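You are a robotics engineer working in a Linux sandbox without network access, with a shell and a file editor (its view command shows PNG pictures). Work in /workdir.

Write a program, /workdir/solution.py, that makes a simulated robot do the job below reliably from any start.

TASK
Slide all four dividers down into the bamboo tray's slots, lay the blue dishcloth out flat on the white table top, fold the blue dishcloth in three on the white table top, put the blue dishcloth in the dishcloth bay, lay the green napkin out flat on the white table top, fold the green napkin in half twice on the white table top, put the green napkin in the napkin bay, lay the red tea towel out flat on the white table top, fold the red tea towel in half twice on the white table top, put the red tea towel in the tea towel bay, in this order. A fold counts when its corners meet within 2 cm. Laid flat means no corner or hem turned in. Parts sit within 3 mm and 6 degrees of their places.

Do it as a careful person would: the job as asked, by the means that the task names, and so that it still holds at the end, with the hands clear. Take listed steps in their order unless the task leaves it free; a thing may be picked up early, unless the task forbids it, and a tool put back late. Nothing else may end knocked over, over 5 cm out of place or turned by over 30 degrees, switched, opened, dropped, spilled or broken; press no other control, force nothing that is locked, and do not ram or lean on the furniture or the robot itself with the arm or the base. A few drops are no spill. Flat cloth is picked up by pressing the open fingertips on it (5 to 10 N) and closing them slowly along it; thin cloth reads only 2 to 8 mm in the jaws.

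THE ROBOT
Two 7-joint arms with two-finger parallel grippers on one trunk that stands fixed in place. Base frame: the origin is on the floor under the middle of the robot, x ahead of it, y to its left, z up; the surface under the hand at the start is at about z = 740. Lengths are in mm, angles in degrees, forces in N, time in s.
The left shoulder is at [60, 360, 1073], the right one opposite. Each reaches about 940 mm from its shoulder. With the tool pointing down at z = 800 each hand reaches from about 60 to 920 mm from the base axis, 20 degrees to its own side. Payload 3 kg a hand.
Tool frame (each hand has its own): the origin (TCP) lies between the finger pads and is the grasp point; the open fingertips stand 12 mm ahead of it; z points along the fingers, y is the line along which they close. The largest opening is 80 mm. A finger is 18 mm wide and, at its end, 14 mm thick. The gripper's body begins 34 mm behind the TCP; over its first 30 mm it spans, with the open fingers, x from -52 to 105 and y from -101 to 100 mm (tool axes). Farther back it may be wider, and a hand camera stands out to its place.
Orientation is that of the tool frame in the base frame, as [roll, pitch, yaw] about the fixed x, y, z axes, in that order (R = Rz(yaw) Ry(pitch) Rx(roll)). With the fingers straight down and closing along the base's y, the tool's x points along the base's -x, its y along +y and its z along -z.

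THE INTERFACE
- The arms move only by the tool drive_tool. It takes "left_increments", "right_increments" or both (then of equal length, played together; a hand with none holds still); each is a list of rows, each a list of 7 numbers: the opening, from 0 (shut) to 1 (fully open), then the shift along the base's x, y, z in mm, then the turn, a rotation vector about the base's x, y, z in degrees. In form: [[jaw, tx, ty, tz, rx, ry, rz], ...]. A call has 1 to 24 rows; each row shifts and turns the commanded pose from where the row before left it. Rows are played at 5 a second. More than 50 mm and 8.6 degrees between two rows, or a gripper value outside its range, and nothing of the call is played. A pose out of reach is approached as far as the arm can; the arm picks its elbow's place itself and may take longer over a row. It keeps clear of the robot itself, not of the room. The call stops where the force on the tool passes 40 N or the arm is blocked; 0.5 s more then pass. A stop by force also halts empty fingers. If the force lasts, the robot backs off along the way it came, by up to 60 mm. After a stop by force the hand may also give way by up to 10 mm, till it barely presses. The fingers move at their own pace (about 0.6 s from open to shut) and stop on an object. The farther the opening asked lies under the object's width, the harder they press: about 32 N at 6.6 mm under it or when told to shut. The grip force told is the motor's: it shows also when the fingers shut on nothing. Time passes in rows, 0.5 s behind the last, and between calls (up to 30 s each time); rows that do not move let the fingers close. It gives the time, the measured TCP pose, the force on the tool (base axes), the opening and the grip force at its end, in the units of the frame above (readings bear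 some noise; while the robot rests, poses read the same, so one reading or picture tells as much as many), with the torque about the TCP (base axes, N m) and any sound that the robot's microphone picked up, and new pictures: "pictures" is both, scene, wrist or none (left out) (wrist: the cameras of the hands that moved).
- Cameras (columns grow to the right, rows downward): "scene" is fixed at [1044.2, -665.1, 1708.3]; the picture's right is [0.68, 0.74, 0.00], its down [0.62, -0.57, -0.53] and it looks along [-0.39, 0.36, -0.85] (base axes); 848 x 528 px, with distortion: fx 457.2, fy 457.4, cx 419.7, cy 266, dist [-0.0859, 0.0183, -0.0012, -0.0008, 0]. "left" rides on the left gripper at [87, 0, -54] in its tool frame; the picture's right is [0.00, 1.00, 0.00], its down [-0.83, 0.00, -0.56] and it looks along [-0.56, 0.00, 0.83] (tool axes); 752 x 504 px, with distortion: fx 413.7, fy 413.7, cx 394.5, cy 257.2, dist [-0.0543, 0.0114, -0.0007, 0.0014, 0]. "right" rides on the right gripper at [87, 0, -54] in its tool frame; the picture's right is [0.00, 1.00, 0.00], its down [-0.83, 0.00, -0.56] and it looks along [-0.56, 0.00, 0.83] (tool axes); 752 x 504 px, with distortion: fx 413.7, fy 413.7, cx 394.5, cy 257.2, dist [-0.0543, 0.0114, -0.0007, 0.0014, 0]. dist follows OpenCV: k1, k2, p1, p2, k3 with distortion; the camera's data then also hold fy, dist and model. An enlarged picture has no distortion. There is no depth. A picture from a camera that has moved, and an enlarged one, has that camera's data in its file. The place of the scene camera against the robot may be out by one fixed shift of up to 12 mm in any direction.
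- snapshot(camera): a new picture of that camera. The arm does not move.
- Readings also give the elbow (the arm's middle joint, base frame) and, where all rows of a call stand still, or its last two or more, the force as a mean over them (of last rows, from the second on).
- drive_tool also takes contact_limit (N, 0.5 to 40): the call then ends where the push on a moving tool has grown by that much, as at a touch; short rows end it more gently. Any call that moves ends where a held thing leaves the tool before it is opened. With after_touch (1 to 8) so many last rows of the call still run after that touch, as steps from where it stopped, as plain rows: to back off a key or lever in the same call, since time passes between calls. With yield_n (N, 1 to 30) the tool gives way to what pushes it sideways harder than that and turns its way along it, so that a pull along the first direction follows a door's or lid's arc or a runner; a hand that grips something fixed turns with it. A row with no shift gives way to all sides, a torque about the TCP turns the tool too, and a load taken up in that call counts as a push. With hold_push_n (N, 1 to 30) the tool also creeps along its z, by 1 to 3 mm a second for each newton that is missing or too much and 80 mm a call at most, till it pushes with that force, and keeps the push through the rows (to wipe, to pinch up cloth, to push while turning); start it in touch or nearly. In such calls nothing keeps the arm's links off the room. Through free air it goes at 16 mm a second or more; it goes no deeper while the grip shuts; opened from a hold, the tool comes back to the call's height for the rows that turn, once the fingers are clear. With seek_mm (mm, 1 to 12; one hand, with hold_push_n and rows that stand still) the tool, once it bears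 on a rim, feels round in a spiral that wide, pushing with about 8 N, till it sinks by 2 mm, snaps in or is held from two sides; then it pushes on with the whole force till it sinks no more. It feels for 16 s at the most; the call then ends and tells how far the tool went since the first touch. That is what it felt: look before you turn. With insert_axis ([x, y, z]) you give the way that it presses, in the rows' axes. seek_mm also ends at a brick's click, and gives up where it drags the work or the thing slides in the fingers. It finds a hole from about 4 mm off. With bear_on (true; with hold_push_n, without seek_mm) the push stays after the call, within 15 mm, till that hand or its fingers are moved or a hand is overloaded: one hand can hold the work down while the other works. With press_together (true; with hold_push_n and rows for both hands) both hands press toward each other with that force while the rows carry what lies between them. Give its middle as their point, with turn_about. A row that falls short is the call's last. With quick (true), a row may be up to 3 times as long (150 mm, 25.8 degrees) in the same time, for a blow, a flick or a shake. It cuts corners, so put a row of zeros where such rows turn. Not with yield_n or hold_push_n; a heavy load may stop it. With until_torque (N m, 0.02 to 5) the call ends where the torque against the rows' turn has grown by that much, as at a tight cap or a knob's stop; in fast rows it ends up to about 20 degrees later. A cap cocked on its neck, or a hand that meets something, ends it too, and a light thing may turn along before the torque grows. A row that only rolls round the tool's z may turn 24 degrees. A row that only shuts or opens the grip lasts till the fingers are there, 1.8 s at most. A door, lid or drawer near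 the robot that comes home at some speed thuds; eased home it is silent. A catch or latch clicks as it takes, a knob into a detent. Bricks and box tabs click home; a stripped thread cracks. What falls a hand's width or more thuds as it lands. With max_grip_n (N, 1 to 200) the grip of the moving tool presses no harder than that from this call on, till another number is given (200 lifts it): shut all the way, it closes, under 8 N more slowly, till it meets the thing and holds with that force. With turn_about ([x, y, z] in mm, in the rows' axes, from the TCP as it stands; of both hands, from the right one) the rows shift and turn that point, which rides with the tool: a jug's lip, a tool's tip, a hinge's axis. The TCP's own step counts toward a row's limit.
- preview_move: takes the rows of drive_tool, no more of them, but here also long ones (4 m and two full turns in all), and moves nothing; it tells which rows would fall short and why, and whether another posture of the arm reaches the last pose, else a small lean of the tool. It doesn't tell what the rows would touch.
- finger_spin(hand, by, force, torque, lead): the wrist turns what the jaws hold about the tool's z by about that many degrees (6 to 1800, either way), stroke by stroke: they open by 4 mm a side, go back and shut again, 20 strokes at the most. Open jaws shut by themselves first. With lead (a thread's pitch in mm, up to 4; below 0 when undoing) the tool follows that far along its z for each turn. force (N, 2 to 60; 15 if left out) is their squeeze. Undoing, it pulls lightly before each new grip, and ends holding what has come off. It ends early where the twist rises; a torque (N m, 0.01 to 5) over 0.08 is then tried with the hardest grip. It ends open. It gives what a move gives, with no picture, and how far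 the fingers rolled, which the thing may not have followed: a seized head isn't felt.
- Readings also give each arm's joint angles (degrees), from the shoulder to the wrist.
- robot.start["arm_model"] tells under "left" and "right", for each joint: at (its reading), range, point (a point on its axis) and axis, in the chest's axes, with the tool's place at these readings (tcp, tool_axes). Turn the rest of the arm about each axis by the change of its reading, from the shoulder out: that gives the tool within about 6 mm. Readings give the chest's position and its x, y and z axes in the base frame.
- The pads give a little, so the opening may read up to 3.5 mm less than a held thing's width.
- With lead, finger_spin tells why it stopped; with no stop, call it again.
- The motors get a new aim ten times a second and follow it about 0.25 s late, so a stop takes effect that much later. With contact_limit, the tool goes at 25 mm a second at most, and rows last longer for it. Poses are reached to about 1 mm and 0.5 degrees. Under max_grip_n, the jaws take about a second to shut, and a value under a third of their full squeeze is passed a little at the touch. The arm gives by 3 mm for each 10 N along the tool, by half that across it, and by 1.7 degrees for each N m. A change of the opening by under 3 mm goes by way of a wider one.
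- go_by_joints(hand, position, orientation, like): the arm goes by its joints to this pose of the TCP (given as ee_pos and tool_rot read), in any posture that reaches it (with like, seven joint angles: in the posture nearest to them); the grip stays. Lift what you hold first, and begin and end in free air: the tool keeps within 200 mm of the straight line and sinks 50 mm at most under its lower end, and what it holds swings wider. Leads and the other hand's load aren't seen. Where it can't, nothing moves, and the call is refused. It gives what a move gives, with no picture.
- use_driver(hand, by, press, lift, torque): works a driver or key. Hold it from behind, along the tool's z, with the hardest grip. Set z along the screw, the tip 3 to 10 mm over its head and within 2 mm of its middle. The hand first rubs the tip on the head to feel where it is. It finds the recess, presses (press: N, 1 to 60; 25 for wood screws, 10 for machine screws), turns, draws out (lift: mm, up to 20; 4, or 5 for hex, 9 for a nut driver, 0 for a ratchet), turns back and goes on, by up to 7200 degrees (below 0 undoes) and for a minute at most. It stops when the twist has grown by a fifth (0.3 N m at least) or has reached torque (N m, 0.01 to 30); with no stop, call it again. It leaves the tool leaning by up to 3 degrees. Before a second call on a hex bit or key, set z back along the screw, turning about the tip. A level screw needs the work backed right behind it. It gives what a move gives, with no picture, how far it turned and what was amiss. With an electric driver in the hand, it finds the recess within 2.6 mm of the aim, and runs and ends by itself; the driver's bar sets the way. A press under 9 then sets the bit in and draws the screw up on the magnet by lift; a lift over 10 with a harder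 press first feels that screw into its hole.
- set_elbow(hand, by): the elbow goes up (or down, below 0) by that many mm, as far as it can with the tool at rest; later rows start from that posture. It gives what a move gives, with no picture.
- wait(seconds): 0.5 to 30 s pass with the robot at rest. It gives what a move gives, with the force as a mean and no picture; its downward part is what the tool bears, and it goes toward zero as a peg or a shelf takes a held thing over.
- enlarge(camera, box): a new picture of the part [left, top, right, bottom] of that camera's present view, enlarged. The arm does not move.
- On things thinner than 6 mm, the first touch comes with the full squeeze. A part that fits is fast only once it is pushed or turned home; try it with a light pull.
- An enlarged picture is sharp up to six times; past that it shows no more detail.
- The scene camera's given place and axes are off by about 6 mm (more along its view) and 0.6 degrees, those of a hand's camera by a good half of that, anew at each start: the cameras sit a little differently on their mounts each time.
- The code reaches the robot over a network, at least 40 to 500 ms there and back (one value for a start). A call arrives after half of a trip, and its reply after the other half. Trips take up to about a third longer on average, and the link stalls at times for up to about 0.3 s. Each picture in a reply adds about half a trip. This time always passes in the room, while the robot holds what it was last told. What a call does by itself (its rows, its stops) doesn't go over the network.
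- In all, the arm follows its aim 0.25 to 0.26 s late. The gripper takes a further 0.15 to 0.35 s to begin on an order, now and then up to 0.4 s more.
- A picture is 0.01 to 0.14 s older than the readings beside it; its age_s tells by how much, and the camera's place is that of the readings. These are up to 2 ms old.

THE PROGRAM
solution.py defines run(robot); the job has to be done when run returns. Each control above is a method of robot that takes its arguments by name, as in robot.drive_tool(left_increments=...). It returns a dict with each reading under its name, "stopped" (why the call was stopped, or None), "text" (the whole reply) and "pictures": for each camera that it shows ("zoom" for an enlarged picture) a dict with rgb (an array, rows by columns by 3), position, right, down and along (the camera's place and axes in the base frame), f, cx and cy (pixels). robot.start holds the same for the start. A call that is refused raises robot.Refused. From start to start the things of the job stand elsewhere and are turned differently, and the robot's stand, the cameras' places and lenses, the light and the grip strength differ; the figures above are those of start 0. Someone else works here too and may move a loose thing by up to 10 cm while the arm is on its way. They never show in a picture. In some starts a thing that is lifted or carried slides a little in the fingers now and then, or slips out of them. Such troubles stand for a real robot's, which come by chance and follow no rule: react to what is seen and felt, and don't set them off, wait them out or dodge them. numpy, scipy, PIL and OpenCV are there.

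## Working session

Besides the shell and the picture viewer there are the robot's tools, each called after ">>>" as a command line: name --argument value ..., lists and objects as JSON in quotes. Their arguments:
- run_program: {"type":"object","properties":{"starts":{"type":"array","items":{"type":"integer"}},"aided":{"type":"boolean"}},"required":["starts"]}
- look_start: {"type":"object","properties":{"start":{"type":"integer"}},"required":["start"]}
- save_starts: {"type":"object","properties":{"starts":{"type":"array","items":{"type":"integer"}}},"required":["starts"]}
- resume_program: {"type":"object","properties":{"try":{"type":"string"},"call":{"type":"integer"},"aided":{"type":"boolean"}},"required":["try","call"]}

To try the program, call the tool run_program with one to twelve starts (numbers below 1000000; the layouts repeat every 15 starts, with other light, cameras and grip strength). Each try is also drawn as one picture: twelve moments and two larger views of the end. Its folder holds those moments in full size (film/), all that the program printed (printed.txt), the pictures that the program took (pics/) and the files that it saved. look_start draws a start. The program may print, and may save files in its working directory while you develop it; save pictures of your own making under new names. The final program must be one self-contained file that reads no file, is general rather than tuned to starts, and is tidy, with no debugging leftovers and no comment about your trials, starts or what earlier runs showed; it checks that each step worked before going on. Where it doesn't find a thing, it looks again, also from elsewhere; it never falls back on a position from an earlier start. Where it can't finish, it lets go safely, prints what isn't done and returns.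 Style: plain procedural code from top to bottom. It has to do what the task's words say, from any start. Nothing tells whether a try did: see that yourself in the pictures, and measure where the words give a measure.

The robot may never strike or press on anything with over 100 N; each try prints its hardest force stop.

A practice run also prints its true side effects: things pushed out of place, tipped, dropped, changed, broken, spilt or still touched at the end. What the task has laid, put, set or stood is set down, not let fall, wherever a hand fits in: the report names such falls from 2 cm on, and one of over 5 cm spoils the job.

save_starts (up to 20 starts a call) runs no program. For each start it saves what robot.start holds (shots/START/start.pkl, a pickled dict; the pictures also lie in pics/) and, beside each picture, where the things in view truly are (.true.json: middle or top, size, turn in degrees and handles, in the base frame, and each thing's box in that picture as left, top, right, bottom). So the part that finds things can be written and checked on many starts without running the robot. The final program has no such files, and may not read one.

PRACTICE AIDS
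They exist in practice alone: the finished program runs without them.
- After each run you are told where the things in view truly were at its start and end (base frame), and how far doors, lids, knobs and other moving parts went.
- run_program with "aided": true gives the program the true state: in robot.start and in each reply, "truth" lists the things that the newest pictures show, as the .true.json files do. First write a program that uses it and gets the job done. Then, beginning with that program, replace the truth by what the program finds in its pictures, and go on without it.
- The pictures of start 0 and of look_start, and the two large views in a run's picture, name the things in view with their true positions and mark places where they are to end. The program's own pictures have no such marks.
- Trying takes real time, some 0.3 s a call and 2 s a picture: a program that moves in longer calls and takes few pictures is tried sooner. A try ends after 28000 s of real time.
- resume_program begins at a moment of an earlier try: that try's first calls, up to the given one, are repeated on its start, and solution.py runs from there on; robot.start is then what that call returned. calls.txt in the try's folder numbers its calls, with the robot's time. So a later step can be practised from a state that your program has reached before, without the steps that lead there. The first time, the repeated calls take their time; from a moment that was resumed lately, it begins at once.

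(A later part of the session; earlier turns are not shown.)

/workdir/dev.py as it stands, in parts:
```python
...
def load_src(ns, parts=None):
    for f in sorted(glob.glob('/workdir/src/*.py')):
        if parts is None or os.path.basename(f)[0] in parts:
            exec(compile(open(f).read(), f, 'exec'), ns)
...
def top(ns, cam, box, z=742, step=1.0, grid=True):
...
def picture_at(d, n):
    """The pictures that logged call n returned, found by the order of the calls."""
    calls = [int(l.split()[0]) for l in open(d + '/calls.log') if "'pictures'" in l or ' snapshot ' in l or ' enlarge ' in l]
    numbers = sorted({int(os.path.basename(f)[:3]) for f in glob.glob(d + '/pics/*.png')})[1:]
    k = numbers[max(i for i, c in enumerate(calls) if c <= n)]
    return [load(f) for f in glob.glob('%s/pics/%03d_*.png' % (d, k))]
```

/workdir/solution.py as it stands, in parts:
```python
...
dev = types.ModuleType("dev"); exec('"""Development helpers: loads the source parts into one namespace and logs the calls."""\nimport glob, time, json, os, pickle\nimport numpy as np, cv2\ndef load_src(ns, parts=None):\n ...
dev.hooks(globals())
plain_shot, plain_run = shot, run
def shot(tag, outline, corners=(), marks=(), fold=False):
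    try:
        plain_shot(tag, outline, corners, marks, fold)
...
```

View /workdir/tmp/m.png

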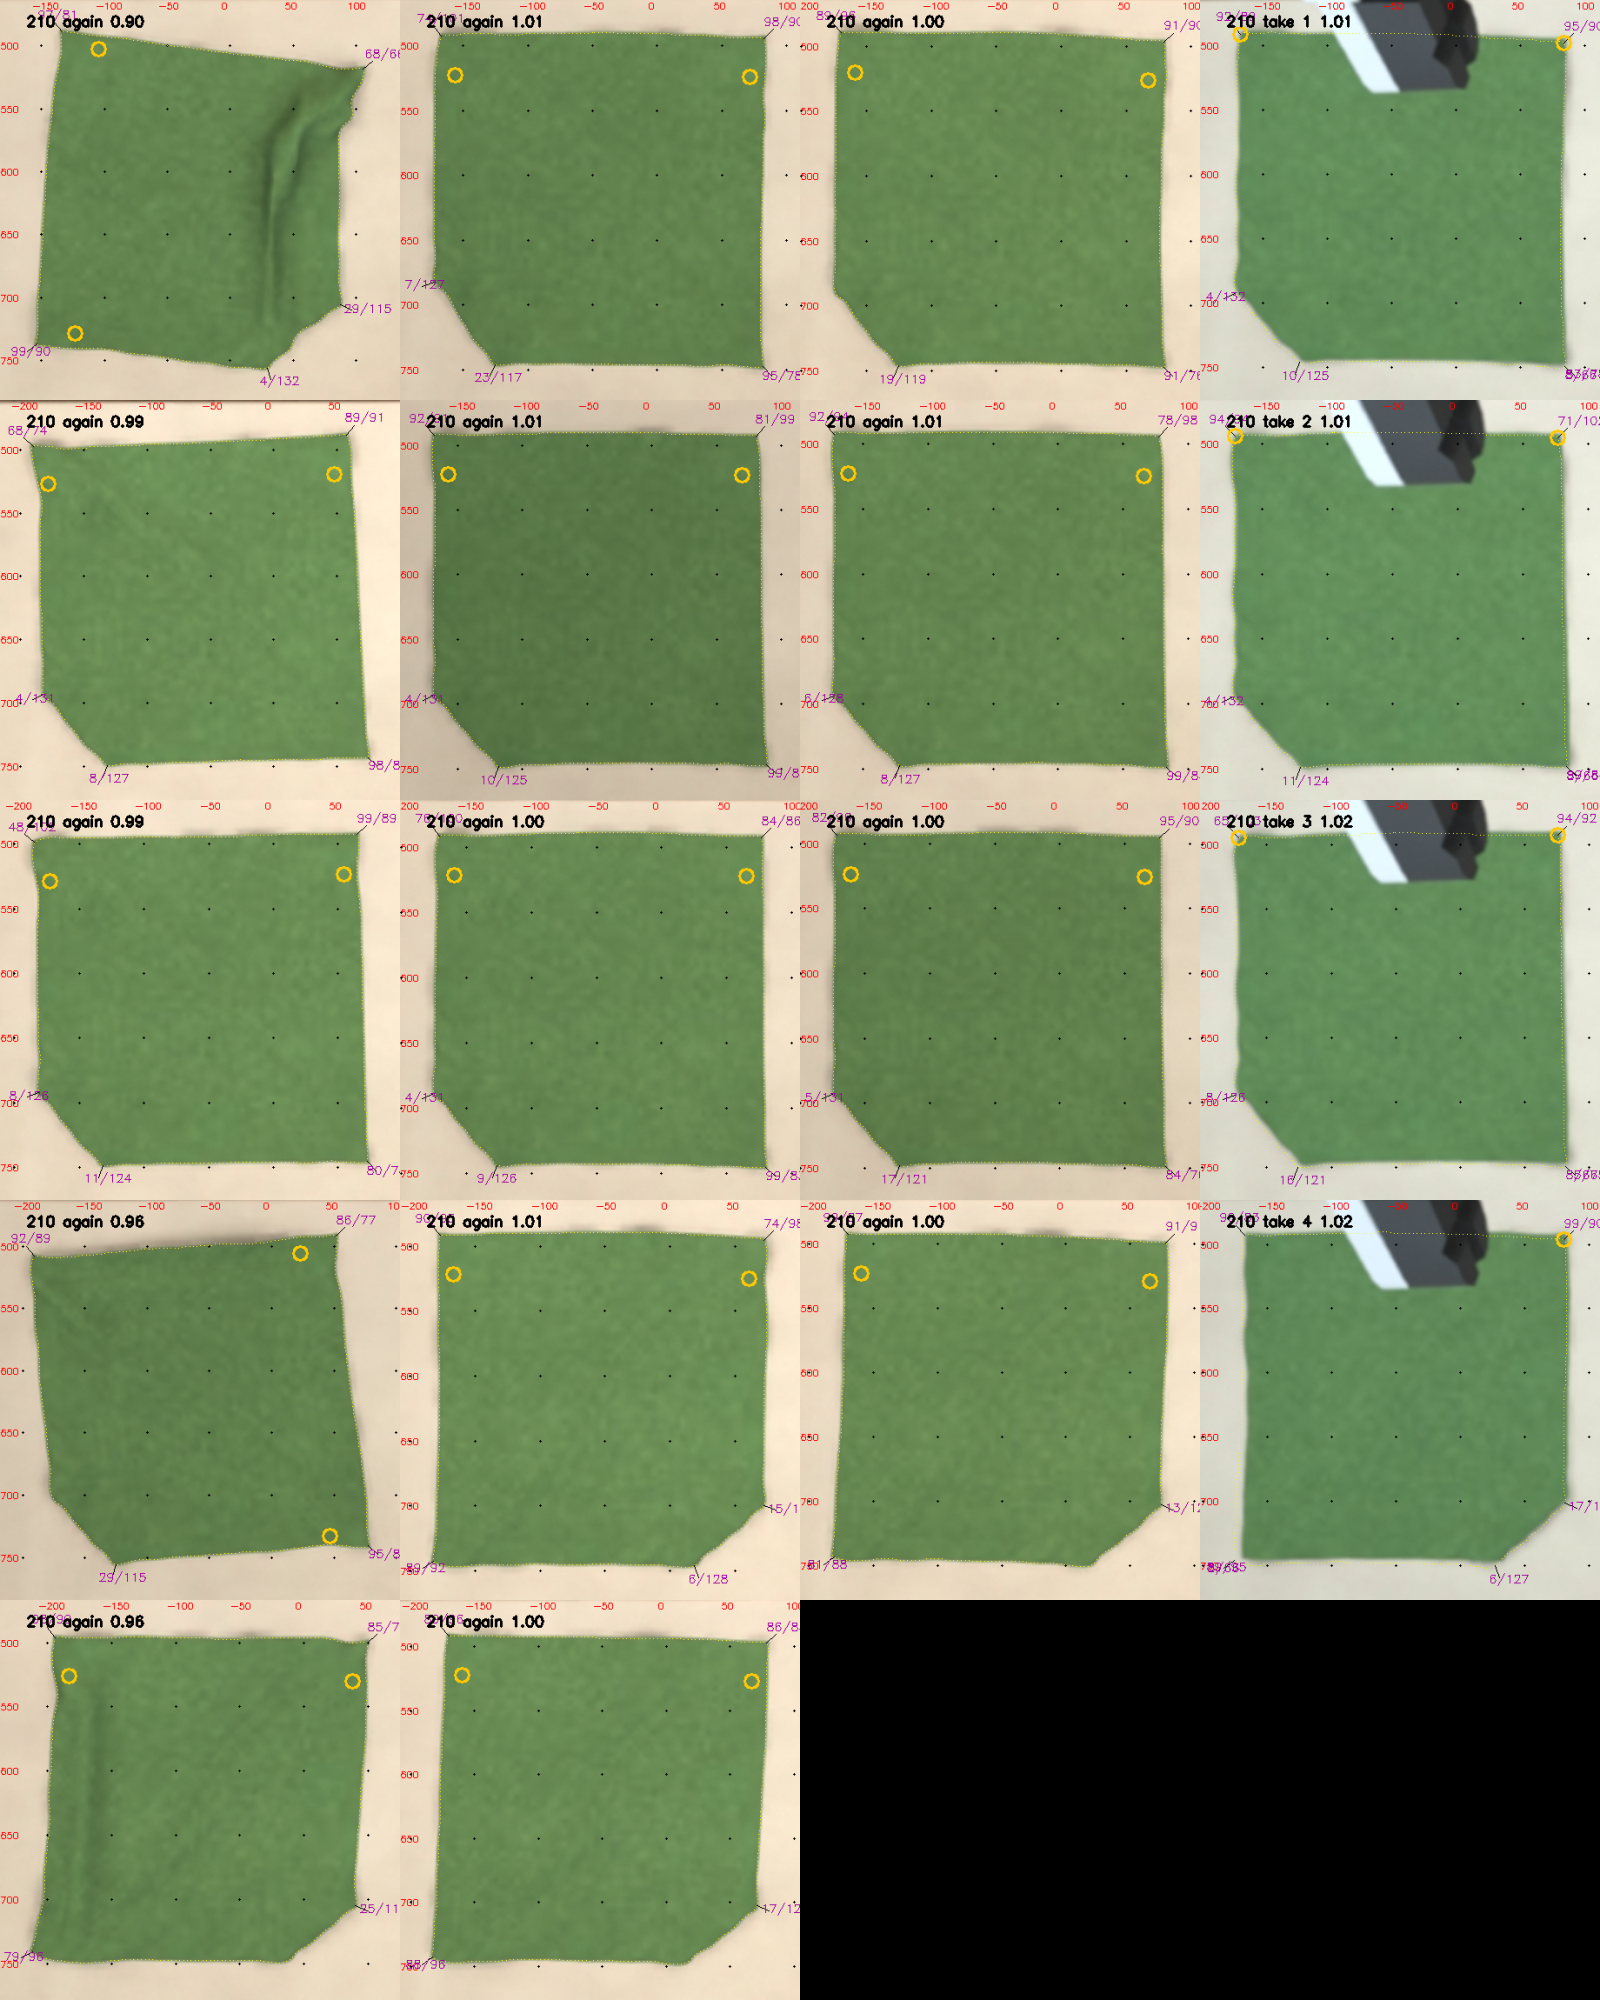

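```bash
cd /workdir && cat > tmp/de.py <<'E'
import sys,glob,re,cv2,numpy as np
ims=[]
for d in sorted(sum([glob.glob('runs/%s_start*'%r) for r in sys.argv[3:]],[])):
    if d.endswith('210'): continue
    cloth='';S=[]
    for l in open(d+'/notes.txt'):
        if 'CLOTH' in l: cloth=l.split()[-2]
        m=re.search(r'shot (\d+) (.*?) area (\d+) at \[.*?\] \[(.*?)\] \[(.*?)\]',l)
        if m and not m[2].startswith('draw'): S.append((cloth,int(m[1]),m[2],[float(x) for x in m[5].split()]))
    for a,b in zip(S,S[1:]):
        if a[2].startswith('again') and float(a[2].split()[-1])>0.925 and float(sys.argv[1])<a[3][1]<float(sys.argv[2]):
            print(d[5:8],d[-3:],a,'->',b[2:])
            im=cv2.resize(cv2.imread(d+'/r%02d.png'%a[1]),(360,360),interpolation=cv2.INTER_AREA)
            cv2.putText(im,'%s -> %s %s'%(a[3][1],b[2],b[3][1]),(30,180),0,0.55,(255,255,255),2); ims.append(im)
ims=ims[-25:]
while len(ims)%5: ims.append(ims[0]*0)
cv2.imwrite('tmp/m.png',np.vstack([np.hstack(ims[i:i+5]) for i in range(0,len(ims),5)]))
E
python3 tmp/de.py 0 90 041
```

```text
041 204 ('blue', 16, 'again 0.95', [4.4, 6.0]) -> ('crumpled > flat', [2.7, 4.1])
041 204 ('tea', 46, 'again 1.00', [11.5, 16.2]) -> ('again 1.02', [8.9, 12.6])
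041 204 ('tea', 48, 'again 1.02', [8.9, 12.6]) -> ('crumpled > flat', [4.4, 5.1])
041 206 ('green', 49, 'again 0.93', [28.9, 40.8]) -> ('again 0.97', [28.7, 39.9])
041 206 ('green', 51, 'again 0.97', [28.7, 39.9]) -> ('again 0.99', [28.7, 39.8])
041 206 ('green', 53, 'again 0.99', [28.7, 39.8]) -> ('take 1 0.99', [28.0, 38.7])
041 206 ('green', 57, 'again 0.99', [6.0, 9.4]) -> ('crumpled > flat', [5.4, 8.4])
041 207 ('green', 17, 'again 1.02', [13.2, 15.9]) -> ('again 0.99', [14.6, 16.9])
041 207 ('green', 18, 'again 0.99', [14.6, 16.9]) -> ('take 1 0.96', [22.7, 11.5])
041 207 ('green', 22, 'again 1.00', [13.9, 19.6]) -> ('take 2 0.30', [11.3, 10.4])
041 207 ('green', 45, 'again 1.01', [13.0, 15.7]) -> ('again 0.83', [6.5, 7.0])
041 208 ('green', 36, 'again 0.95', [7.9, 2.5]) -> ('crumpled > flat', [3.9, 4.9])
041 208 ('tea', 46, 'again 0.99', [26.6, 37.3]) -> ('again 1.02', [8.1, 11.8])
041 208 ('tea', 48, 'again 1.02', [8.1, 11.8]) -> ('again 1.03', [6.3, 9.9])
041 208 ('tea', 50, 'again 1.03', [6.3, 9.9]) -> ('crumpled > flat', [4.3, 6.1])
041 211 ('green', 13, 'again 0.94', [8.2, 5.2]) -> ('crumpled > flat', [4.6, 4.9])
041 211 ('green', 26, 'again 0.94', [5.1, 6.8]) -> ('crumpled > flat', [4.6, 6.6])
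041 211 ('green', 59, 'again 0.94', [14.1, 17.8]) -> ('crumpled > flat', [6.9, 8.6])
041 212 ('green', 15, 'again 0.94', [11.9, 3.6]) -> ('crumpled > flat', [4.8, 4.0])
041 212 ('tea', 35, 'again 1.03', [10.4, 15.7]) -> ('again 1.04', [6.5, 9.8])
041 212 ('tea', 37, 'again 1.04', [6.5, 9.8]) -> ('take 1 1.04', [5.9, 9.4])
041 212 ('tea', 43, 'again 1.03', [7.5, 10.6]) -> ('crumpled > flat', [6.0, 8.2])
041 213 ('green', 30, 'again 0.96', [10.0, 4.1]) -> ('crumpled > flat', [2.8, 4.6])
041 213 ('green', 58, 'again 1.03', [6.7, 10.9]) -> ('again 1.01', [7.6, 10.9])
041 213 ('green', 60, 'again 1.01', [7.6, 10.9]) -> ('last', [11.3, 14.1])
041 214 ('tea', 25, 'again 0.93', [9.6, 13.3]) -> ('crumpled > flat', [3.9, 4.9])
```

View /workdir/tmp/m.png

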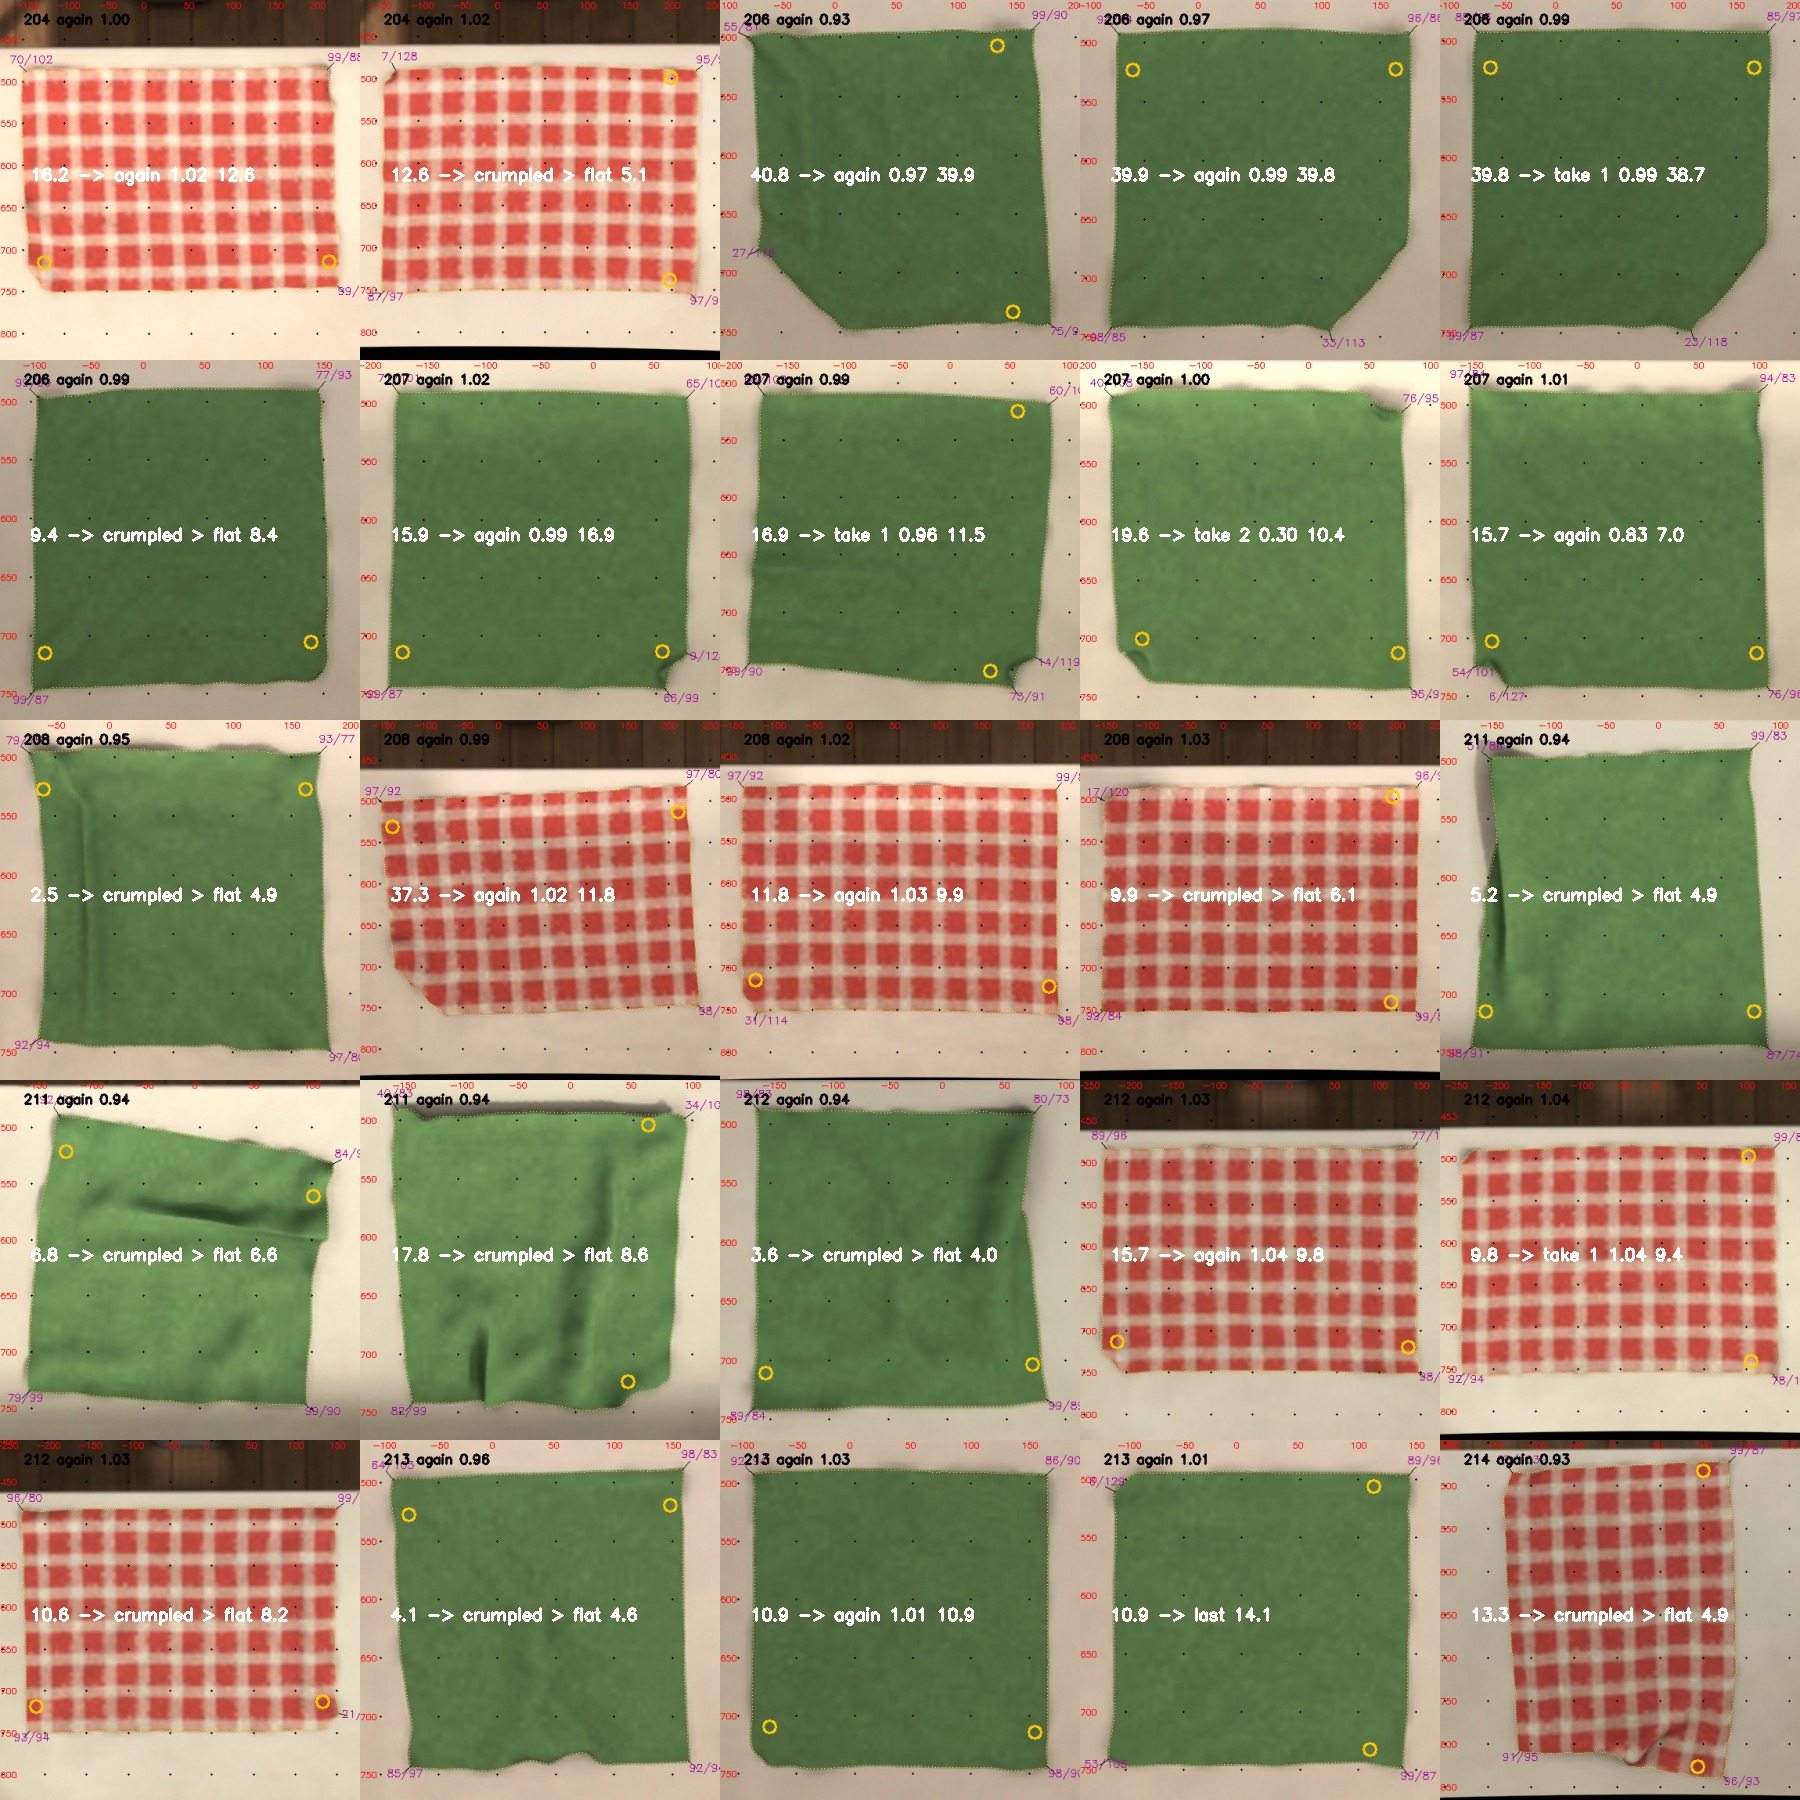

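```bash
cd /workdir && cat tmp/cov.py tmp/cov2.py; sed -n '/^def make_view/,/^def plane_grid/p' src/b_camera.py | head -120
```

```text
import sys,glob,re,cv2,numpy as np
sys.path.insert(0,'/workdir')
import dev
ns={}; dev.load_src(ns)
ims=[]
lo,hi=float(sys.argv[1]),float(sys.argv[2])
for run in sys.argv[3:]:
  for d in sorted(glob.glob('runs/%s_start*'%run)):
    L=open(d+'/notes.txt').read().split('\n')
    y=None
    for i,l in enumerate(L):
        if ' calibrated ' in l: y=float(re.findall(r'\[([-0-9. e]+)\]', l)[1].split()[1])+505
        if ' stretched ' in l: span=l.split()[4]
        m=re.match(r'\[(\d+) \d+\] covered ([0-9.]+) True',l)
        if m and lo<=float(m.group(2))<=hi:
            cam=dev.picture_at(d,int(m.group(1)))[0]
            yy=np.clip(y or 0,-60,60)
            im=dev.top(ns,cam,(380,780,yy-250,yy+250),742,1.25)
            nxt=next((n for n in L[i+1:] if ' shot ' in n),'').split('shot')[-1][3:16]
            cv2.putText(im,'%s c%s s%s %s'%(d[-3:],m.group(2),span,nxt),(30,310),0,0.6,(255,0,0),2); ims.append(im)
ims=ims[:20]
while len(ims)%4: ims.append(ims[0]*0)
cv2.imwrite('tmp/m.png',np.vstack([np.hstack(ims[i:i+4]) for i in range(0,len(ims),4)]))
import sys,glob,re,cv2,numpy as np
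sys.path.insert(0,'/workdir')
import dev
ns={}; dev.load_src(ns); st=ns['state']
class R:
    def snapshot(s,camera): return {'pictures':{'scene':s.cam}}
rows=[]
for run in sys.argv[1:]:
  for d in sorted(glob.glob('runs/%s_start*'%run)):
    L=open(d+'/notes.txt').read().split('\n')
    st.update(white={},robot=R()); sh=[]
    for i,l in enumerate(L):
        if ' calibrated ' in l: st['home']=np.array(re.findall(r'\[([-0-9. e]+)\]', l)[1].split(),float); st['edge']=float(l.split()[-1])
        if ' CLOTH ' in l: name=l.split('CLOTH ')[1]
        if ' stretched ' in l: span=float(l.split()[4])
        m=re.match(r'\[(\d+) \d+\] covered ([0-9.]+) True',l)
        if m:
            st['robot'].cam=dev.picture_at(d,int(m.group(1)))[0]
            st['reply']={h+'_ee_pos':ns['work_place'](st['edge']-20,s*span/2) for h,s in (('left',1),('right',-1))}
            short,long=ns['CLOTHS'][name]['sides']
            views=[]; plain=ns['scene_view']; ns['scene_view']=lambda c:(views.append(plain(c)),views[-1])[1]
            c=ns['share_on_table'](name,span,long if span<short-10 else short); ns['scene_view']=plain
            sh.append(int(round((st['robot'].cam['position']-views[0]['position'])[0])))
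            nxt=next((n for n in L[i+1:] if ' shot ' in n),'').split('shot')[-1].split('area')[0]
            rows.append((round(c,2),m.group(2),d[-3:],name[:3],span,nxt))
    print(d,sh)
for r in sorted(rows):
    if r[0]<0.995 or 'draw 0.5' in r[-1] or 'draw 0.6' in r[-1]: print(*r)
print(len(rows))
def make_view(camera, cam, valid):
    """A picture with the table's colour taken as white; valid marks the pixels that can be trusted."""
    rgb = cam["rgb"].astype(np.float32) + 4
    spread = np.log(rgb.max(2) / rgb.min(2))
    light = rgb.mean(2)
    bright = valid & (light > 0.6 * np.percentile(light[valid], 90)) & (rgb.max(2) < 250)
    pale = bright & (spread < np.clip(np.percentile(np.r_[spread[bright], 0], 15) + 0.1, 0.33, 0.55))
    if pale.sum() > 2000:
        state["white"][camera] = np.median(rgb[pale], 0)
    colour = (rgb / state["white"].get(camera, np.percentile(light, 90))).astype(np.float32)
    # An overexposed channel is at least as bright as the others, and red outshines green on anything yellowish.
    least = np.repeat(colour.max(2, keepdims=True), 3, 2)
    least[..., 0] = np.maximum(least[..., 0], colour[..., 1] * (colour[..., 1] / colour[..., 2]) ** 0.6)
    colour = np.where(rgb > 252, least, colour)
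    logs = np.log(cv2.GaussianBlur(colour, (0, 0), 0.7))
    return {**cam, "colour": colour, "logs": logs, "valid": valid.astype(np.float32)}


def view_of(hand):
    """The newest picture of a hand's camera, ready for measuring."""
    picture = state["reply"]["pictures"].get(hand) or state["robot"].snapshot(camera=hand)["pictures"][hand]
    cam = remounted(picture, state["mount"][hand])
    return make_view(hand, cam, ~finger_mask(cam, opening(hand)))


def scene_view(corners):
    """A new picture of the scene camera, ready for measuring the part of the table within these corners."""
    cam = state["robot"].snapshot(camera="scene")["pictures"]["scene"]
    within = cv2.fillConvexPoly(np.zeros(cam["rgb"].shape[:2], np.uint8), np.int32(project(cam, corners)), 1)
    return make_view("scene", cam, within > 0)


def look(hand, target, height, yaw, *others, tilts=(0, 12, 24, 34)):
    """Bring a hand's camera over the target and take a picture; others are waypoints of the other hand."""
    go(both(way(hand, *viewpoint(hand, target, height, yaw, tilts), 80, speed=450), *others), pictures="wrist")
    return view_of(hand)


def seen(view, points):
    return sample(view["valid"], project(view, points)) > 0.99


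def hue_and_depth(logs):
    """The hue (0 is red, 45 orange, 90 yellow) and the depth of a colour, whatever the light on it."""
    red, yellow = logs[..., 0] - logs[..., 1], logs[..., 1] - logs[..., 2]
    return np.degrees(np.arctan2(yellow, red)), np.hypot(red, yellow)


def is_bamboo(logs):
    hue, depth = hue_and_depth(logs)
    return (hue > 47) & (hue < 80) & (depth > 0.3)


def is_walnut(logs, yellowest=44):
    hue, depth = hue_and_depth(logs)
    return (hue > 8) & (hue < yellowest) & (depth > 0.17)


def is_table(logs):
    return (np.ptp(logs, axis=-1) < 0.22) & (logs.mean(-1) > -1.1)


def table_map(views, box, z, step, test):
    """Per point of a level plane, the share of the pictures showing it in which it passes the test; nan if none does."""
    grid = plane_grid(box, z, step)
    votes, count = 0.0, 0.0
    for view in views:
        pixels = project(view, grid)
        shown = sample(view["valid"], pixels) > 0.99
        votes, count = votes + shown * test(sample(view["logs"], pixels)), count + shown
    return np.where(count > 0, votes / np.maximum(count, 1), np.nan)
```

```bash
cd /workdir && cat src/b_camera.py; sed -n '30,200p' src/e_outline.py
```

```text
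# ---------------------------------------------------------------- cameras

def project(cam, points):
    """Pixel coordinates of points of the base frame."""
    d = np.asarray(points, float) - cam["position"]
    depth = np.maximum(d @ cam["along"], 1.0)
    x, y = np.clip(d @ cam["right"] / depth, -1.4, 1.4), np.clip(d @ cam["down"] / depth, -1.4, 1.4)
    if cam.get("dist") is not None:
        k1, k2, p1, p2, k3 = cam["dist"]
        r2 = x * x + y * y
        gain = 1 + r2 * (k1 + r2 * (k2 + r2 * k3))
        x, y = (x * gain + 2 * p1 * x * y + p2 * (r2 + 2 * x * x),
                y * gain + p1 * (r2 + 2 * y * y) + 2 * p2 * x * y)
    return np.stack([cam["f"] * x + cam["cx"], cam.get("fy", cam["f"]) * y + cam["cy"]], -1)


def sample(image, pixels, outside=0):
    """Values of a picture at an array of pixel coordinates."""
    pixels = np.asarray(pixels, np.float32)
    grid = pixels.reshape(-1, pixels.shape[-2], 2)
    values = cv2.remap(image, grid, None, cv2.INTER_LINEAR, borderValue=(outside,) * 3)
    return values.reshape(pixels.shape[:-1] + image.shape[2:])


def plane_grid(box, z, step=1.0):
    """Points of a level plane; rows run along x and columns along y."""
    xs, ys = np.meshgrid(np.arange(box[0], box[1], step), np.arange(box[2], box[3], step), indexing="ij")
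    return np.stack([xs, ys, np.full_like(xs, z, dtype=float)], -1)


def remounted(cam, mount):
    """The camera shifted and turned in its own axes by three lengths and three angles."""
    axes = np.column_stack([cam["right"], cam["down"], cam["along"]])
    turned = axes @ Rotation.from_rotvec(mount[3:], degrees=True).as_matrix()
    return {**cam, "position": cam["position"] + axes @ mount[:3],
            "right": turned[:, 0], "down": turned[:, 1], "along": turned[:, 2]}


def finger_mask(cam, gap):
    """The pixels of a hand's camera that its own fingers may cover."""
    c, s = math.cos(math.radians(CAMERA_PITCH)), math.sin(math.radians(CAMERA_PITCH))
    own = {**cam, "position": CAMERA_IN_TOOL, "right": np.array([0.0, 1.0, 0.0]),
           "down": np.array([-c, 0.0, -s]), "along": np.array([-s, 0.0, c])}
    mask = np.zeros(cam["rgb"].shape[:2], np.uint8)
    for side in (-1, 1):
        corners = [(x, side * (gap / 2 + y), z) for x in (-12, 12)
                   for y, z in ((-4, 14), (17, 14), (-4, -10), (18, -3), (4, -30), (38, -30))]
        cv2.fillConvexPoly(mask, cv2.convexHull(np.int32(project(own, corners))), 1)
    return mask > 0


def make_view(camera, cam, valid):
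    """A picture with the table's colour taken as white; valid marks the pixels that can be trusted."""
    rgb = cam["rgb"].astype(np.float32) + 4
    spread = np.log(rgb.max(2) / rgb.min(2))
    light = rgb.mean(2)
    bright = valid & (light > 0.6 * np.percentile(light[valid], 90)) & (rgb.max(2) < 250)
    pale = bright & (spread < np.clip(np.percentile(np.r_[spread[bright], 0], 15) + 0.1, 0.33, 0.55))
    if pale.sum() > 2000:
        state["white"][camera] = np.median(rgb[pale], 0)
    colour = (rgb / state["white"].get(camera, np.percentile(light, 90))).astype(np.float32)
    # An overexposed channel is at least as bright as the others, and red outshines green on anything yellowish.
    least = np.repeat(colour.max(2, keepdims=True), 3, 2)
    least[..., 0] = np.maximum(least[..., 0], colour[..., 1] * (colour[..., 1] / colour[..., 2]) ** 0.6)
    colour = np.where(rgb > 252, least, colour)
    logs = np.log(cv2.GaussianBlur(colour, (0, 0), 0.7))
    return {**cam, "colour": colour, "logs": logs, "valid": valid.astype(np.float32)}


def view_of(hand):
    """The newest picture of a hand's camera, ready for measuring."""
    picture = state["reply"]["pictures"].get(hand) or state["robot"].snapshot(camera=hand)["pictures"][hand]
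    cam = remounted(picture, state["mount"][hand])
    return make_view(hand, cam, ~finger_mask(cam, opening(hand)))


def scene_view(corners):
    """A new picture of the scene camera, ready for measuring the part of the table within these corners."""
    cam = state["robot"].snapshot(camera="scene")["pictures"]["scene"]
    within = cv2.fillConvexPoly(np.zeros(cam["rgb"].shape[:2], np.uint8), np.int32(project(cam, corners)), 1)
    return make_view("scene", cam, within > 0)


def look(hand, target, height, yaw, *others, tilts=(0, 12, 24, 34)):
    """Bring a hand's camera over the target and take a picture; others are waypoints of the other hand."""
    go(both(way(hand, *viewpoint(hand, target, height, yaw, tilts), 80, speed=450), *others), pictures="wrist")
    return view_of(hand)


def seen(view, points):
    return sample(view["valid"], project(view, points)) > 0.99


def hue_and_depth(logs):
    """The hue (0 is red, 45 orange, 90 yellow) and the depth of a colour, whatever the light on it."""
    red, yellow = logs[..., 0] - logs[..., 1], logs[..., 1] - logs[..., 2]
    return np.degrees(np.arctan2(yellow, red)), np.hypot(red, yellow)


def is_bamboo(logs):
    hue, depth = hue_and_depth(logs)
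    return (hue > 47) & (hue < 80) & (depth > 0.3)


def is_walnut(logs, yellowest=44):
    hue, depth = hue_and_depth(logs)
    return (hue > 8) & (hue < yellowest) & (depth > 0.17)


def is_table(logs):
    return (np.ptp(logs, axis=-1) < 0.22) & (logs.mean(-1) > -1.1)


def table_map(views, box, z, step, test):
    """Per point of a level plane, the share of the pictures showing it in which it passes the test; nan if none does."""
    grid = plane_grid(box, z, step)
    votes, count = 0.0, 0.0
    for view in views:
        pixels = project(view, grid)
        shown = sample(view["valid"], pixels) > 0.99
        votes, count = votes + shown * test(sample(view["logs"], pixels)), count + shown
    return np.where(count > 0, votes / np.maximum(count, 1), np.nan)


def outline_of(view, name, z=TABLE + 2):
    """The cloth's outline, anticlockwise in steps of 1 mm, and for each point whether the picture is cut off there."""
    x, y = view["position"][:2]
    box = (state["edge"] - 90, 1160, max(y - 620, state["tray"][1] - 200), min(y + 620, state["tray"][1] + 1120))
    pixels = project(view, plane_grid(box, z))
    shown = sample(view["valid"], pixels) > 0.99
    mask = cv2.morphologyEx(np.uint8(colour_test(name)(sample(view["logs"], pixels)) & shown), cv2.MORPH_OPEN, np.ones((2, 2)))
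    if name == "red tea towel":
        mask[sample(divider_mask(view), pixels) > 0] = 0
        mask = cv2.morphologyEx(mask, cv2.MORPH_CLOSE, cv2.getStructuringElement(cv2.MORPH_ELLIPSE, (45, 45)))
    contours = cv2.findContours(mask, cv2.RETR_EXTERNAL, cv2.CHAIN_APPROX_NONE)[0]
    if not contours or max(map(cv2.contourArea, contours)) < 600:
        return None, None
    cells = max(contours, key=cv2.contourArea)[:, 0, ::-1]
    cut = cv2.erode(np.uint8(shown), np.ones((7, 7)), borderValue=0)[tuple(cells.T)] == 0
    points = ndimage.gaussian_filter1d(cells + [box[0] - 0.5, box[2] - 0.5], 1.0, axis=0, mode="wrap")
    run = np.r_[0, np.cumsum(np.linalg.norm(np.diff(points, axis=0), axis=1))]
    steps = np.arange(0, run[-1] + 0.5)
    outline = np.column_stack([np.interp(steps, run, points[:, 0]), np.interp(steps, run, points[:, 1]), 0 * steps + z])
    return outline, np.interp(steps, run, cut) > 0


def area_of(outline):
    return cv2.contourArea(np.float32(outline[:, :2]))


def middle_of(outline):
    moments = cv2.moments(np.float32(outline[:, :2]))
    return np.array([moments["m10"] / moments["m00"], moments["m01"] / moments["m00"], TABLE])


def corners_of(outline, cut, span=12):
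    """The outline's corners, those most like a true corner of the cloth first.

    Each has its tip, the bearing that leads from there into the cloth, its angle and its rating from 0 to 1."""
    def shifted(k):
        return np.roll(outline, -k, 0)

    ahead, behind = shifted(9) - outline, outline - shifted(-9)
    bend = np.degrees(np.arctan2(np.cross(behind, ahead)[:, 2], (ahead * behind).sum(1)))
    peaks = (bend == ndimage.maximum_filter1d(bend, 17, mode="wrap")) & (bend > 35)
    corners = []
    for i in np.flatnonzero(peaks & ~ndimage.maximum_filter1d(cut, 21, mode="wrap")):
        lines, straight = [], []
        for side in (1, -1):
            leg = outline.take(i + side * np.arange(3, 60), 0, mode="wrap")
            start, direction = leg[:span].mean(0), unit(leg[span - 3:span + 1].mean(0) - leg[:4].mean(0))
            astray = np.abs(np.cross(leg - start, direction)[:, 2]) > span / 12 + 0.12 * np.arange(len(leg))
            lines.append((start, direction))
            straight.append(3 + np.r_[astray, True].argmax())
        (a, u), (b, v) = lines
        angle = (bearing(v) - bearing(u)) % 360
        if 10 < angle < 150:
            tip = a + u * np.cross(b - a, v)[2] / np.cross(u, v)[2]
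            blunt = np.linalg.norm(outline - tip, axis=1).min() * math.sin(math.radians(angle / 2)) / 0.7
            rating = (math.exp(-((angle - 88) / (45 if angle < 88 else 25)) ** 2) * math.exp(-(max(blunt - span / 10, 0) / 1.8) ** 2)
                      * min(1, min(straight) / 28) * min(1, 0.4 + sum(straight) / 150))
            corners.append({"tip": outline[i], "inward": bearing(u) + angle / 2, "angle": angle, "rating": rating})
    return sorted(corners, key=lambda c: -c["rating"])


def covers(outline, points):
    """Whether each point lies within the outline."""
    origin = outline[:, :2].min(0) - 2
    mask = np.zeros(np.int32(np.ptp(outline[:, :2], axis=0) + 5), np.uint8)
    cv2.fillPoly(mask, [np.int32(outline[:, 1::-1] - origin[::-1] + 0.5)], 1)
    cells = np.clip(np.int32(np.asarray(points)[..., :2] - origin + 0.5), 0, np.array(mask.shape) - 1)
    return mask[cells[..., 0], cells[..., 1]] > 0


def quadrangle_of(outline):
    """The corners (near right, far right, far left, near left) in which the outline's four sides would meet."""
    box = np.array([at(p, outline[0, 2]) for p in cv2.boxPoints(cv2.minAreaRect(np.float32(outline[:, :2])))])
    box = box[np.argsort([bearing(p - box.mean(0)) for p in box])]
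    box = np.roll(box, -np.argmin(box[:, 0] + box[:, 1]), 0)
    for _ in range(2):
        sides = np.roll(box, -1, 0) - box
        lengths = np.linalg.norm(sides, axis=1)
        along = ((outline[:, None] - box) * sides).sum(2) / lengths ** 2
        nearest = np.abs(np.cross(outline[:, None] - box, sides)[..., 2] / lengths).argmin(1)
        lines = []
        for k in range(4):
            points = outline[(nearest == k) & (np.abs(along[:, k] - 0.5) < 0.44), :2]
            if len(points) < 10:
                return box
            line = cv2.fitLine(np.float32(points), cv2.DIST_HUBER, 1.5, 0.01, 0.01).ravel()
            lines.append((at(line[2:], outline[0, 2]), at(line[:2], 0)))
        crossings = [(a, u, b, v, np.cross(u, v)[2]) for (a, u), (b, v) in zip(lines[-1:] + lines[:-1], lines)]
        if min(abs(c[4]) for c in crossings) < 0.5:
            return box
        box = np.array([a + u * np.cross(b - a, v)[2] / sine for a, u, b, v, sine in crossings])
    return box


def side_lengths(corners):
    """The lengths of the right, far, left and near side."""
    return np.linalg.norm(np.roll(corners, -1, 0) - corners, axis=1)


def departure(outline, corners):
    """How far the outline strays from the quadrangle, and the quadrangle's corners from the outline."""
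    polygon = np.float32(corners[:, :2])
    astray = max(abs(cv2.pointPolygonTest(polygon, tuple(map(float, p[:2])), True)) for p in outline[::3])
    return astray, max(np.linalg.norm(outline - c, axis=1).min() for c in corners)


def seen_along(corners, direction):
    """The same corners, beginning with the side that runs most nearly along this bearing."""
    sides = np.roll(corners, -1, 0) - corners
    return np.roll(corners, -np.argmax(sides @ heading(direction) / side_lengths(corners)), 0)


def inner_points(outline):
    """Points of the table within the outline, and how far in each of them is."""
    low, high = outline.min(0) - 4, outline.max(0) + 4
    grid = plane_grid((low[0], high[0], low[1], high[1]), TABLE, 2.0)
    depths = 2 * ndimage.distance_transform_edt(covers(outline, grid))
    return grid[depths > 0], depths[depths > 0]


def weave_of(view, outline, place):
    """The bearing, give or take right angles, along which the cloth's checks run near a place."""
    points, depths = inner_points(outline)
    points = points[np.argsort(np.linalg.norm(points - place, axis=1) + 1000 * (depths < 7))[:900]] + 2 * UP
    shade = [sample(view["logs"], project(view, points + 3 * heading(angle)))[:, 1] for angle in (0, 180, 90, 270)]
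    slopes = shade[0] - shade[1] + 1j * (shade[2] - shade[3])
    return np.angle((slopes ** 4 / (np.abs(slopes) ** 2 + 1e-9)).sum(), deg=True) / 4
```

```bash
cd /workdir && cat > tmp/cov3.py <<'E'
import sys,glob,re,cv2,numpy as np
sys.path.insert(0,'/workdir')
import dev
ns={}; dev.load_src(ns); st=ns['state']
class R:
    def snapshot(s,camera): return {'pictures':{'scene':s.cam}}
ims=[]
lo,hi=float(sys.argv[1]),float(sys.argv[2])
for run in sys.argv[3:]:
  for d in sorted(glob.glob('runs/%s*'%run)):
    L=open(d+'/notes.txt').read().split('\n')
    st.update(white={},robot=R()); sh=[]
    for i,l in enumerate(L):
        if ' calibrated ' in l: st['home']=np.array(re.findall(r'\[([-0-9. e]+)\]', l)[1].split(),float); st['edge']=float(l.split()[-1])
        if ' CLOTH ' in l: name=l.split('CLOTH ')[1]
        if ' stretched ' in l: span=float(l.split()[4])
        m=re.match(r'\[(\d+) \d+\] covered ([0-9.]+) True',l)
        if m:
            st['robot'].cam=dev.picture_at(d,int(m.group(1)))[0]
            st['reply']={h+'_ee_pos':ns['work_place'](st['edge']-20,s*span/2) for h,s in (('left',1),('right',-1))}
            short,long=ns['CLOTHS'][name]['sides']
            views=[]; plain=ns['scene_view']; ns['scene_view']=lambda c:(views.append(plain(c)),views[-1])[1]
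            c=ns['share_on_table'](name,span,long if span<short-10 else short); ns['scene_view']=plain
            sh.append((int(round((st['robot'].cam['position']-views[0]['position'])[0])),round(float(c),2)))
            if lo<=c<=hi:
                y=ns['work_place'](0)[1]; box=(380,780,y-250,y+250); v=views[0]
                im=dev.top(ns,v,box,742,1.4)
                logs=ns['sample'](v['logs'],ns['project'](v,ns['plane_grid'](box,743,1.4)))
                mk=ns['colour_test'](name)(logs)
                cs=cv2.findContours(np.uint8(mk),cv2.RETR_LIST,cv2.CHAIN_APPROX_NONE)[0]; cv2.drawContours(im,cs,-1,(255,0,255),1)
                h,dd=ns['hue_and_depth'](logs[105,178])
                cv2.putText(im,'%s c%.2f s%d h%d d%.2f'%(d[-3:],c,span,h,dd),(30,275),0,0.55,(255,0,0),2); ims.append(im[:285,:357])
    print(d,sh)
print(len(ims)); ims=ims[:30]
while len(ims)%5: ims.append(ims[0]*0)
cv2.imwrite('tmp/m.png',np.vstack([np.hstack(ims[i:i+5]) for i in range(0,len(ims),5)]))
E
python3 tmp/cov3.py 0.3 0.9 041
```

```text
runs/041_start204 [(15, 1.0), (15, 1.0), (15, 1.0), (15, 1.0), (15, 0.29), (15, 0.96), (15, 0.19), (15, 0.51), (14, 1.0), (15, 1.0), (15, 1.0)]
runs/041_start205 [(2, 1.0), (2, 1.0), (2, 0.83), (2, 0.95), (2, 0.76), (2, 1.0), (2, 1.0)]
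runs/041_start206 [(-17, 1.0), (-17, 1.0), (-17, 0.45), (-17, 1.0), (-17, 0.04), (-17, 0.98), (-17, 0.0), (-17, 1.0), (-17, 1.0), (-17, 0.97), (-17, 0.96), (-17, 0.97), (-17, 0.99), (-17, 1.0), (-17, 1.0)]
runs/041_start207 [(-5, 0.98), (-4, 0.0), (-15, 1.0), (-4, 0.88), (-16, 0.75), (-15, 1.0), (-4, 0.35), (-5, 0.0), (-4, 0.0), (37, 0.0), (-4, 0.09), (-4, 0.82), (-4, 0.71), (-5, 0.59), (-4, 0.85), (-5, 1.0), (-5, 0.55), (-5, 0.8), (-15, 0.16), (-5, 0.53), (-4, 0.45), (-4, 0.57)]
runs/041_start208 [(4, 1.0), (4, 0.37), (4, 0.98), (4, 1.0), (4, 0.98), (4, 1.0), (4, 1.0), (4, 0.99), (3, 1.0), (4, 1.0), (4, 1.0)]
runs/041_start209 [(0, 1.0), (0, 0.25), (0, 0.16), (0, 0.88), (0, 0.91), (0, 1.0), (0, 0.0), (0, 0.35), (-1, 0.91), (0, 0.65), (0, 0.58), (-1, 0.75), (-1, 0.99)]
runs/041_start210 [(0, 0.4), (0, 0.7), (0, 1.0), (0, 0.24), (0, 0.99), (0, 0.98), (0, 0.98), (0, 0.98), (0, 0.99), (0, 0.96), (0, 0.96), (0, 0.97), (0, 0.99), (0, 0.97), (0, 0.98), (0, 0.98), (0, 0.97), (0, 1.0), (0, 1.0), (0, 1.0), (0, 1.0), (0, 1.0), (0, 1.0)]
runs/041_start211 [(13, 1.0), (13, 1.0), (13, 1.0), (13, 0.96), (13, 1.0), (13, 0.77), (13, 1.0), (13, 1.0), (13, 1.0)]
runs/041_start212 [(-1, 1.0), (-2, 1.0), (-1, 1.0), (-2, 1.0), (-2, 1.0), (-1, 0.9), (-2, 1.0), (-2, 1.0), (-2, 1.0), (-2, 1.0), (-1, 1.0)]
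runs/041_start213 [(-7, 1.0), (-7, 0.18), (-7, 0.26), (-7, 0.25), (-7, 1.0), (-7, 1.0), (-7, 1.0), (-7, 1.0), (-7, 0.0), (-7, 1.0), (-7, 0.33), (-7, 0.99), (-7, 1.0), (-8, 0.98), (-7, 1.0)]
runs/041_start214 [(18, 1.0), (18, 1.0), (18, 0.94), (18, 1.0), (17, 0.94), (18, 1.0)]
runs/041_start215 [(6, 0.98), (6, 1.0), (6, 1.0), (6, 0.81), (7, 0.95), (3, 1.0)]
27
```

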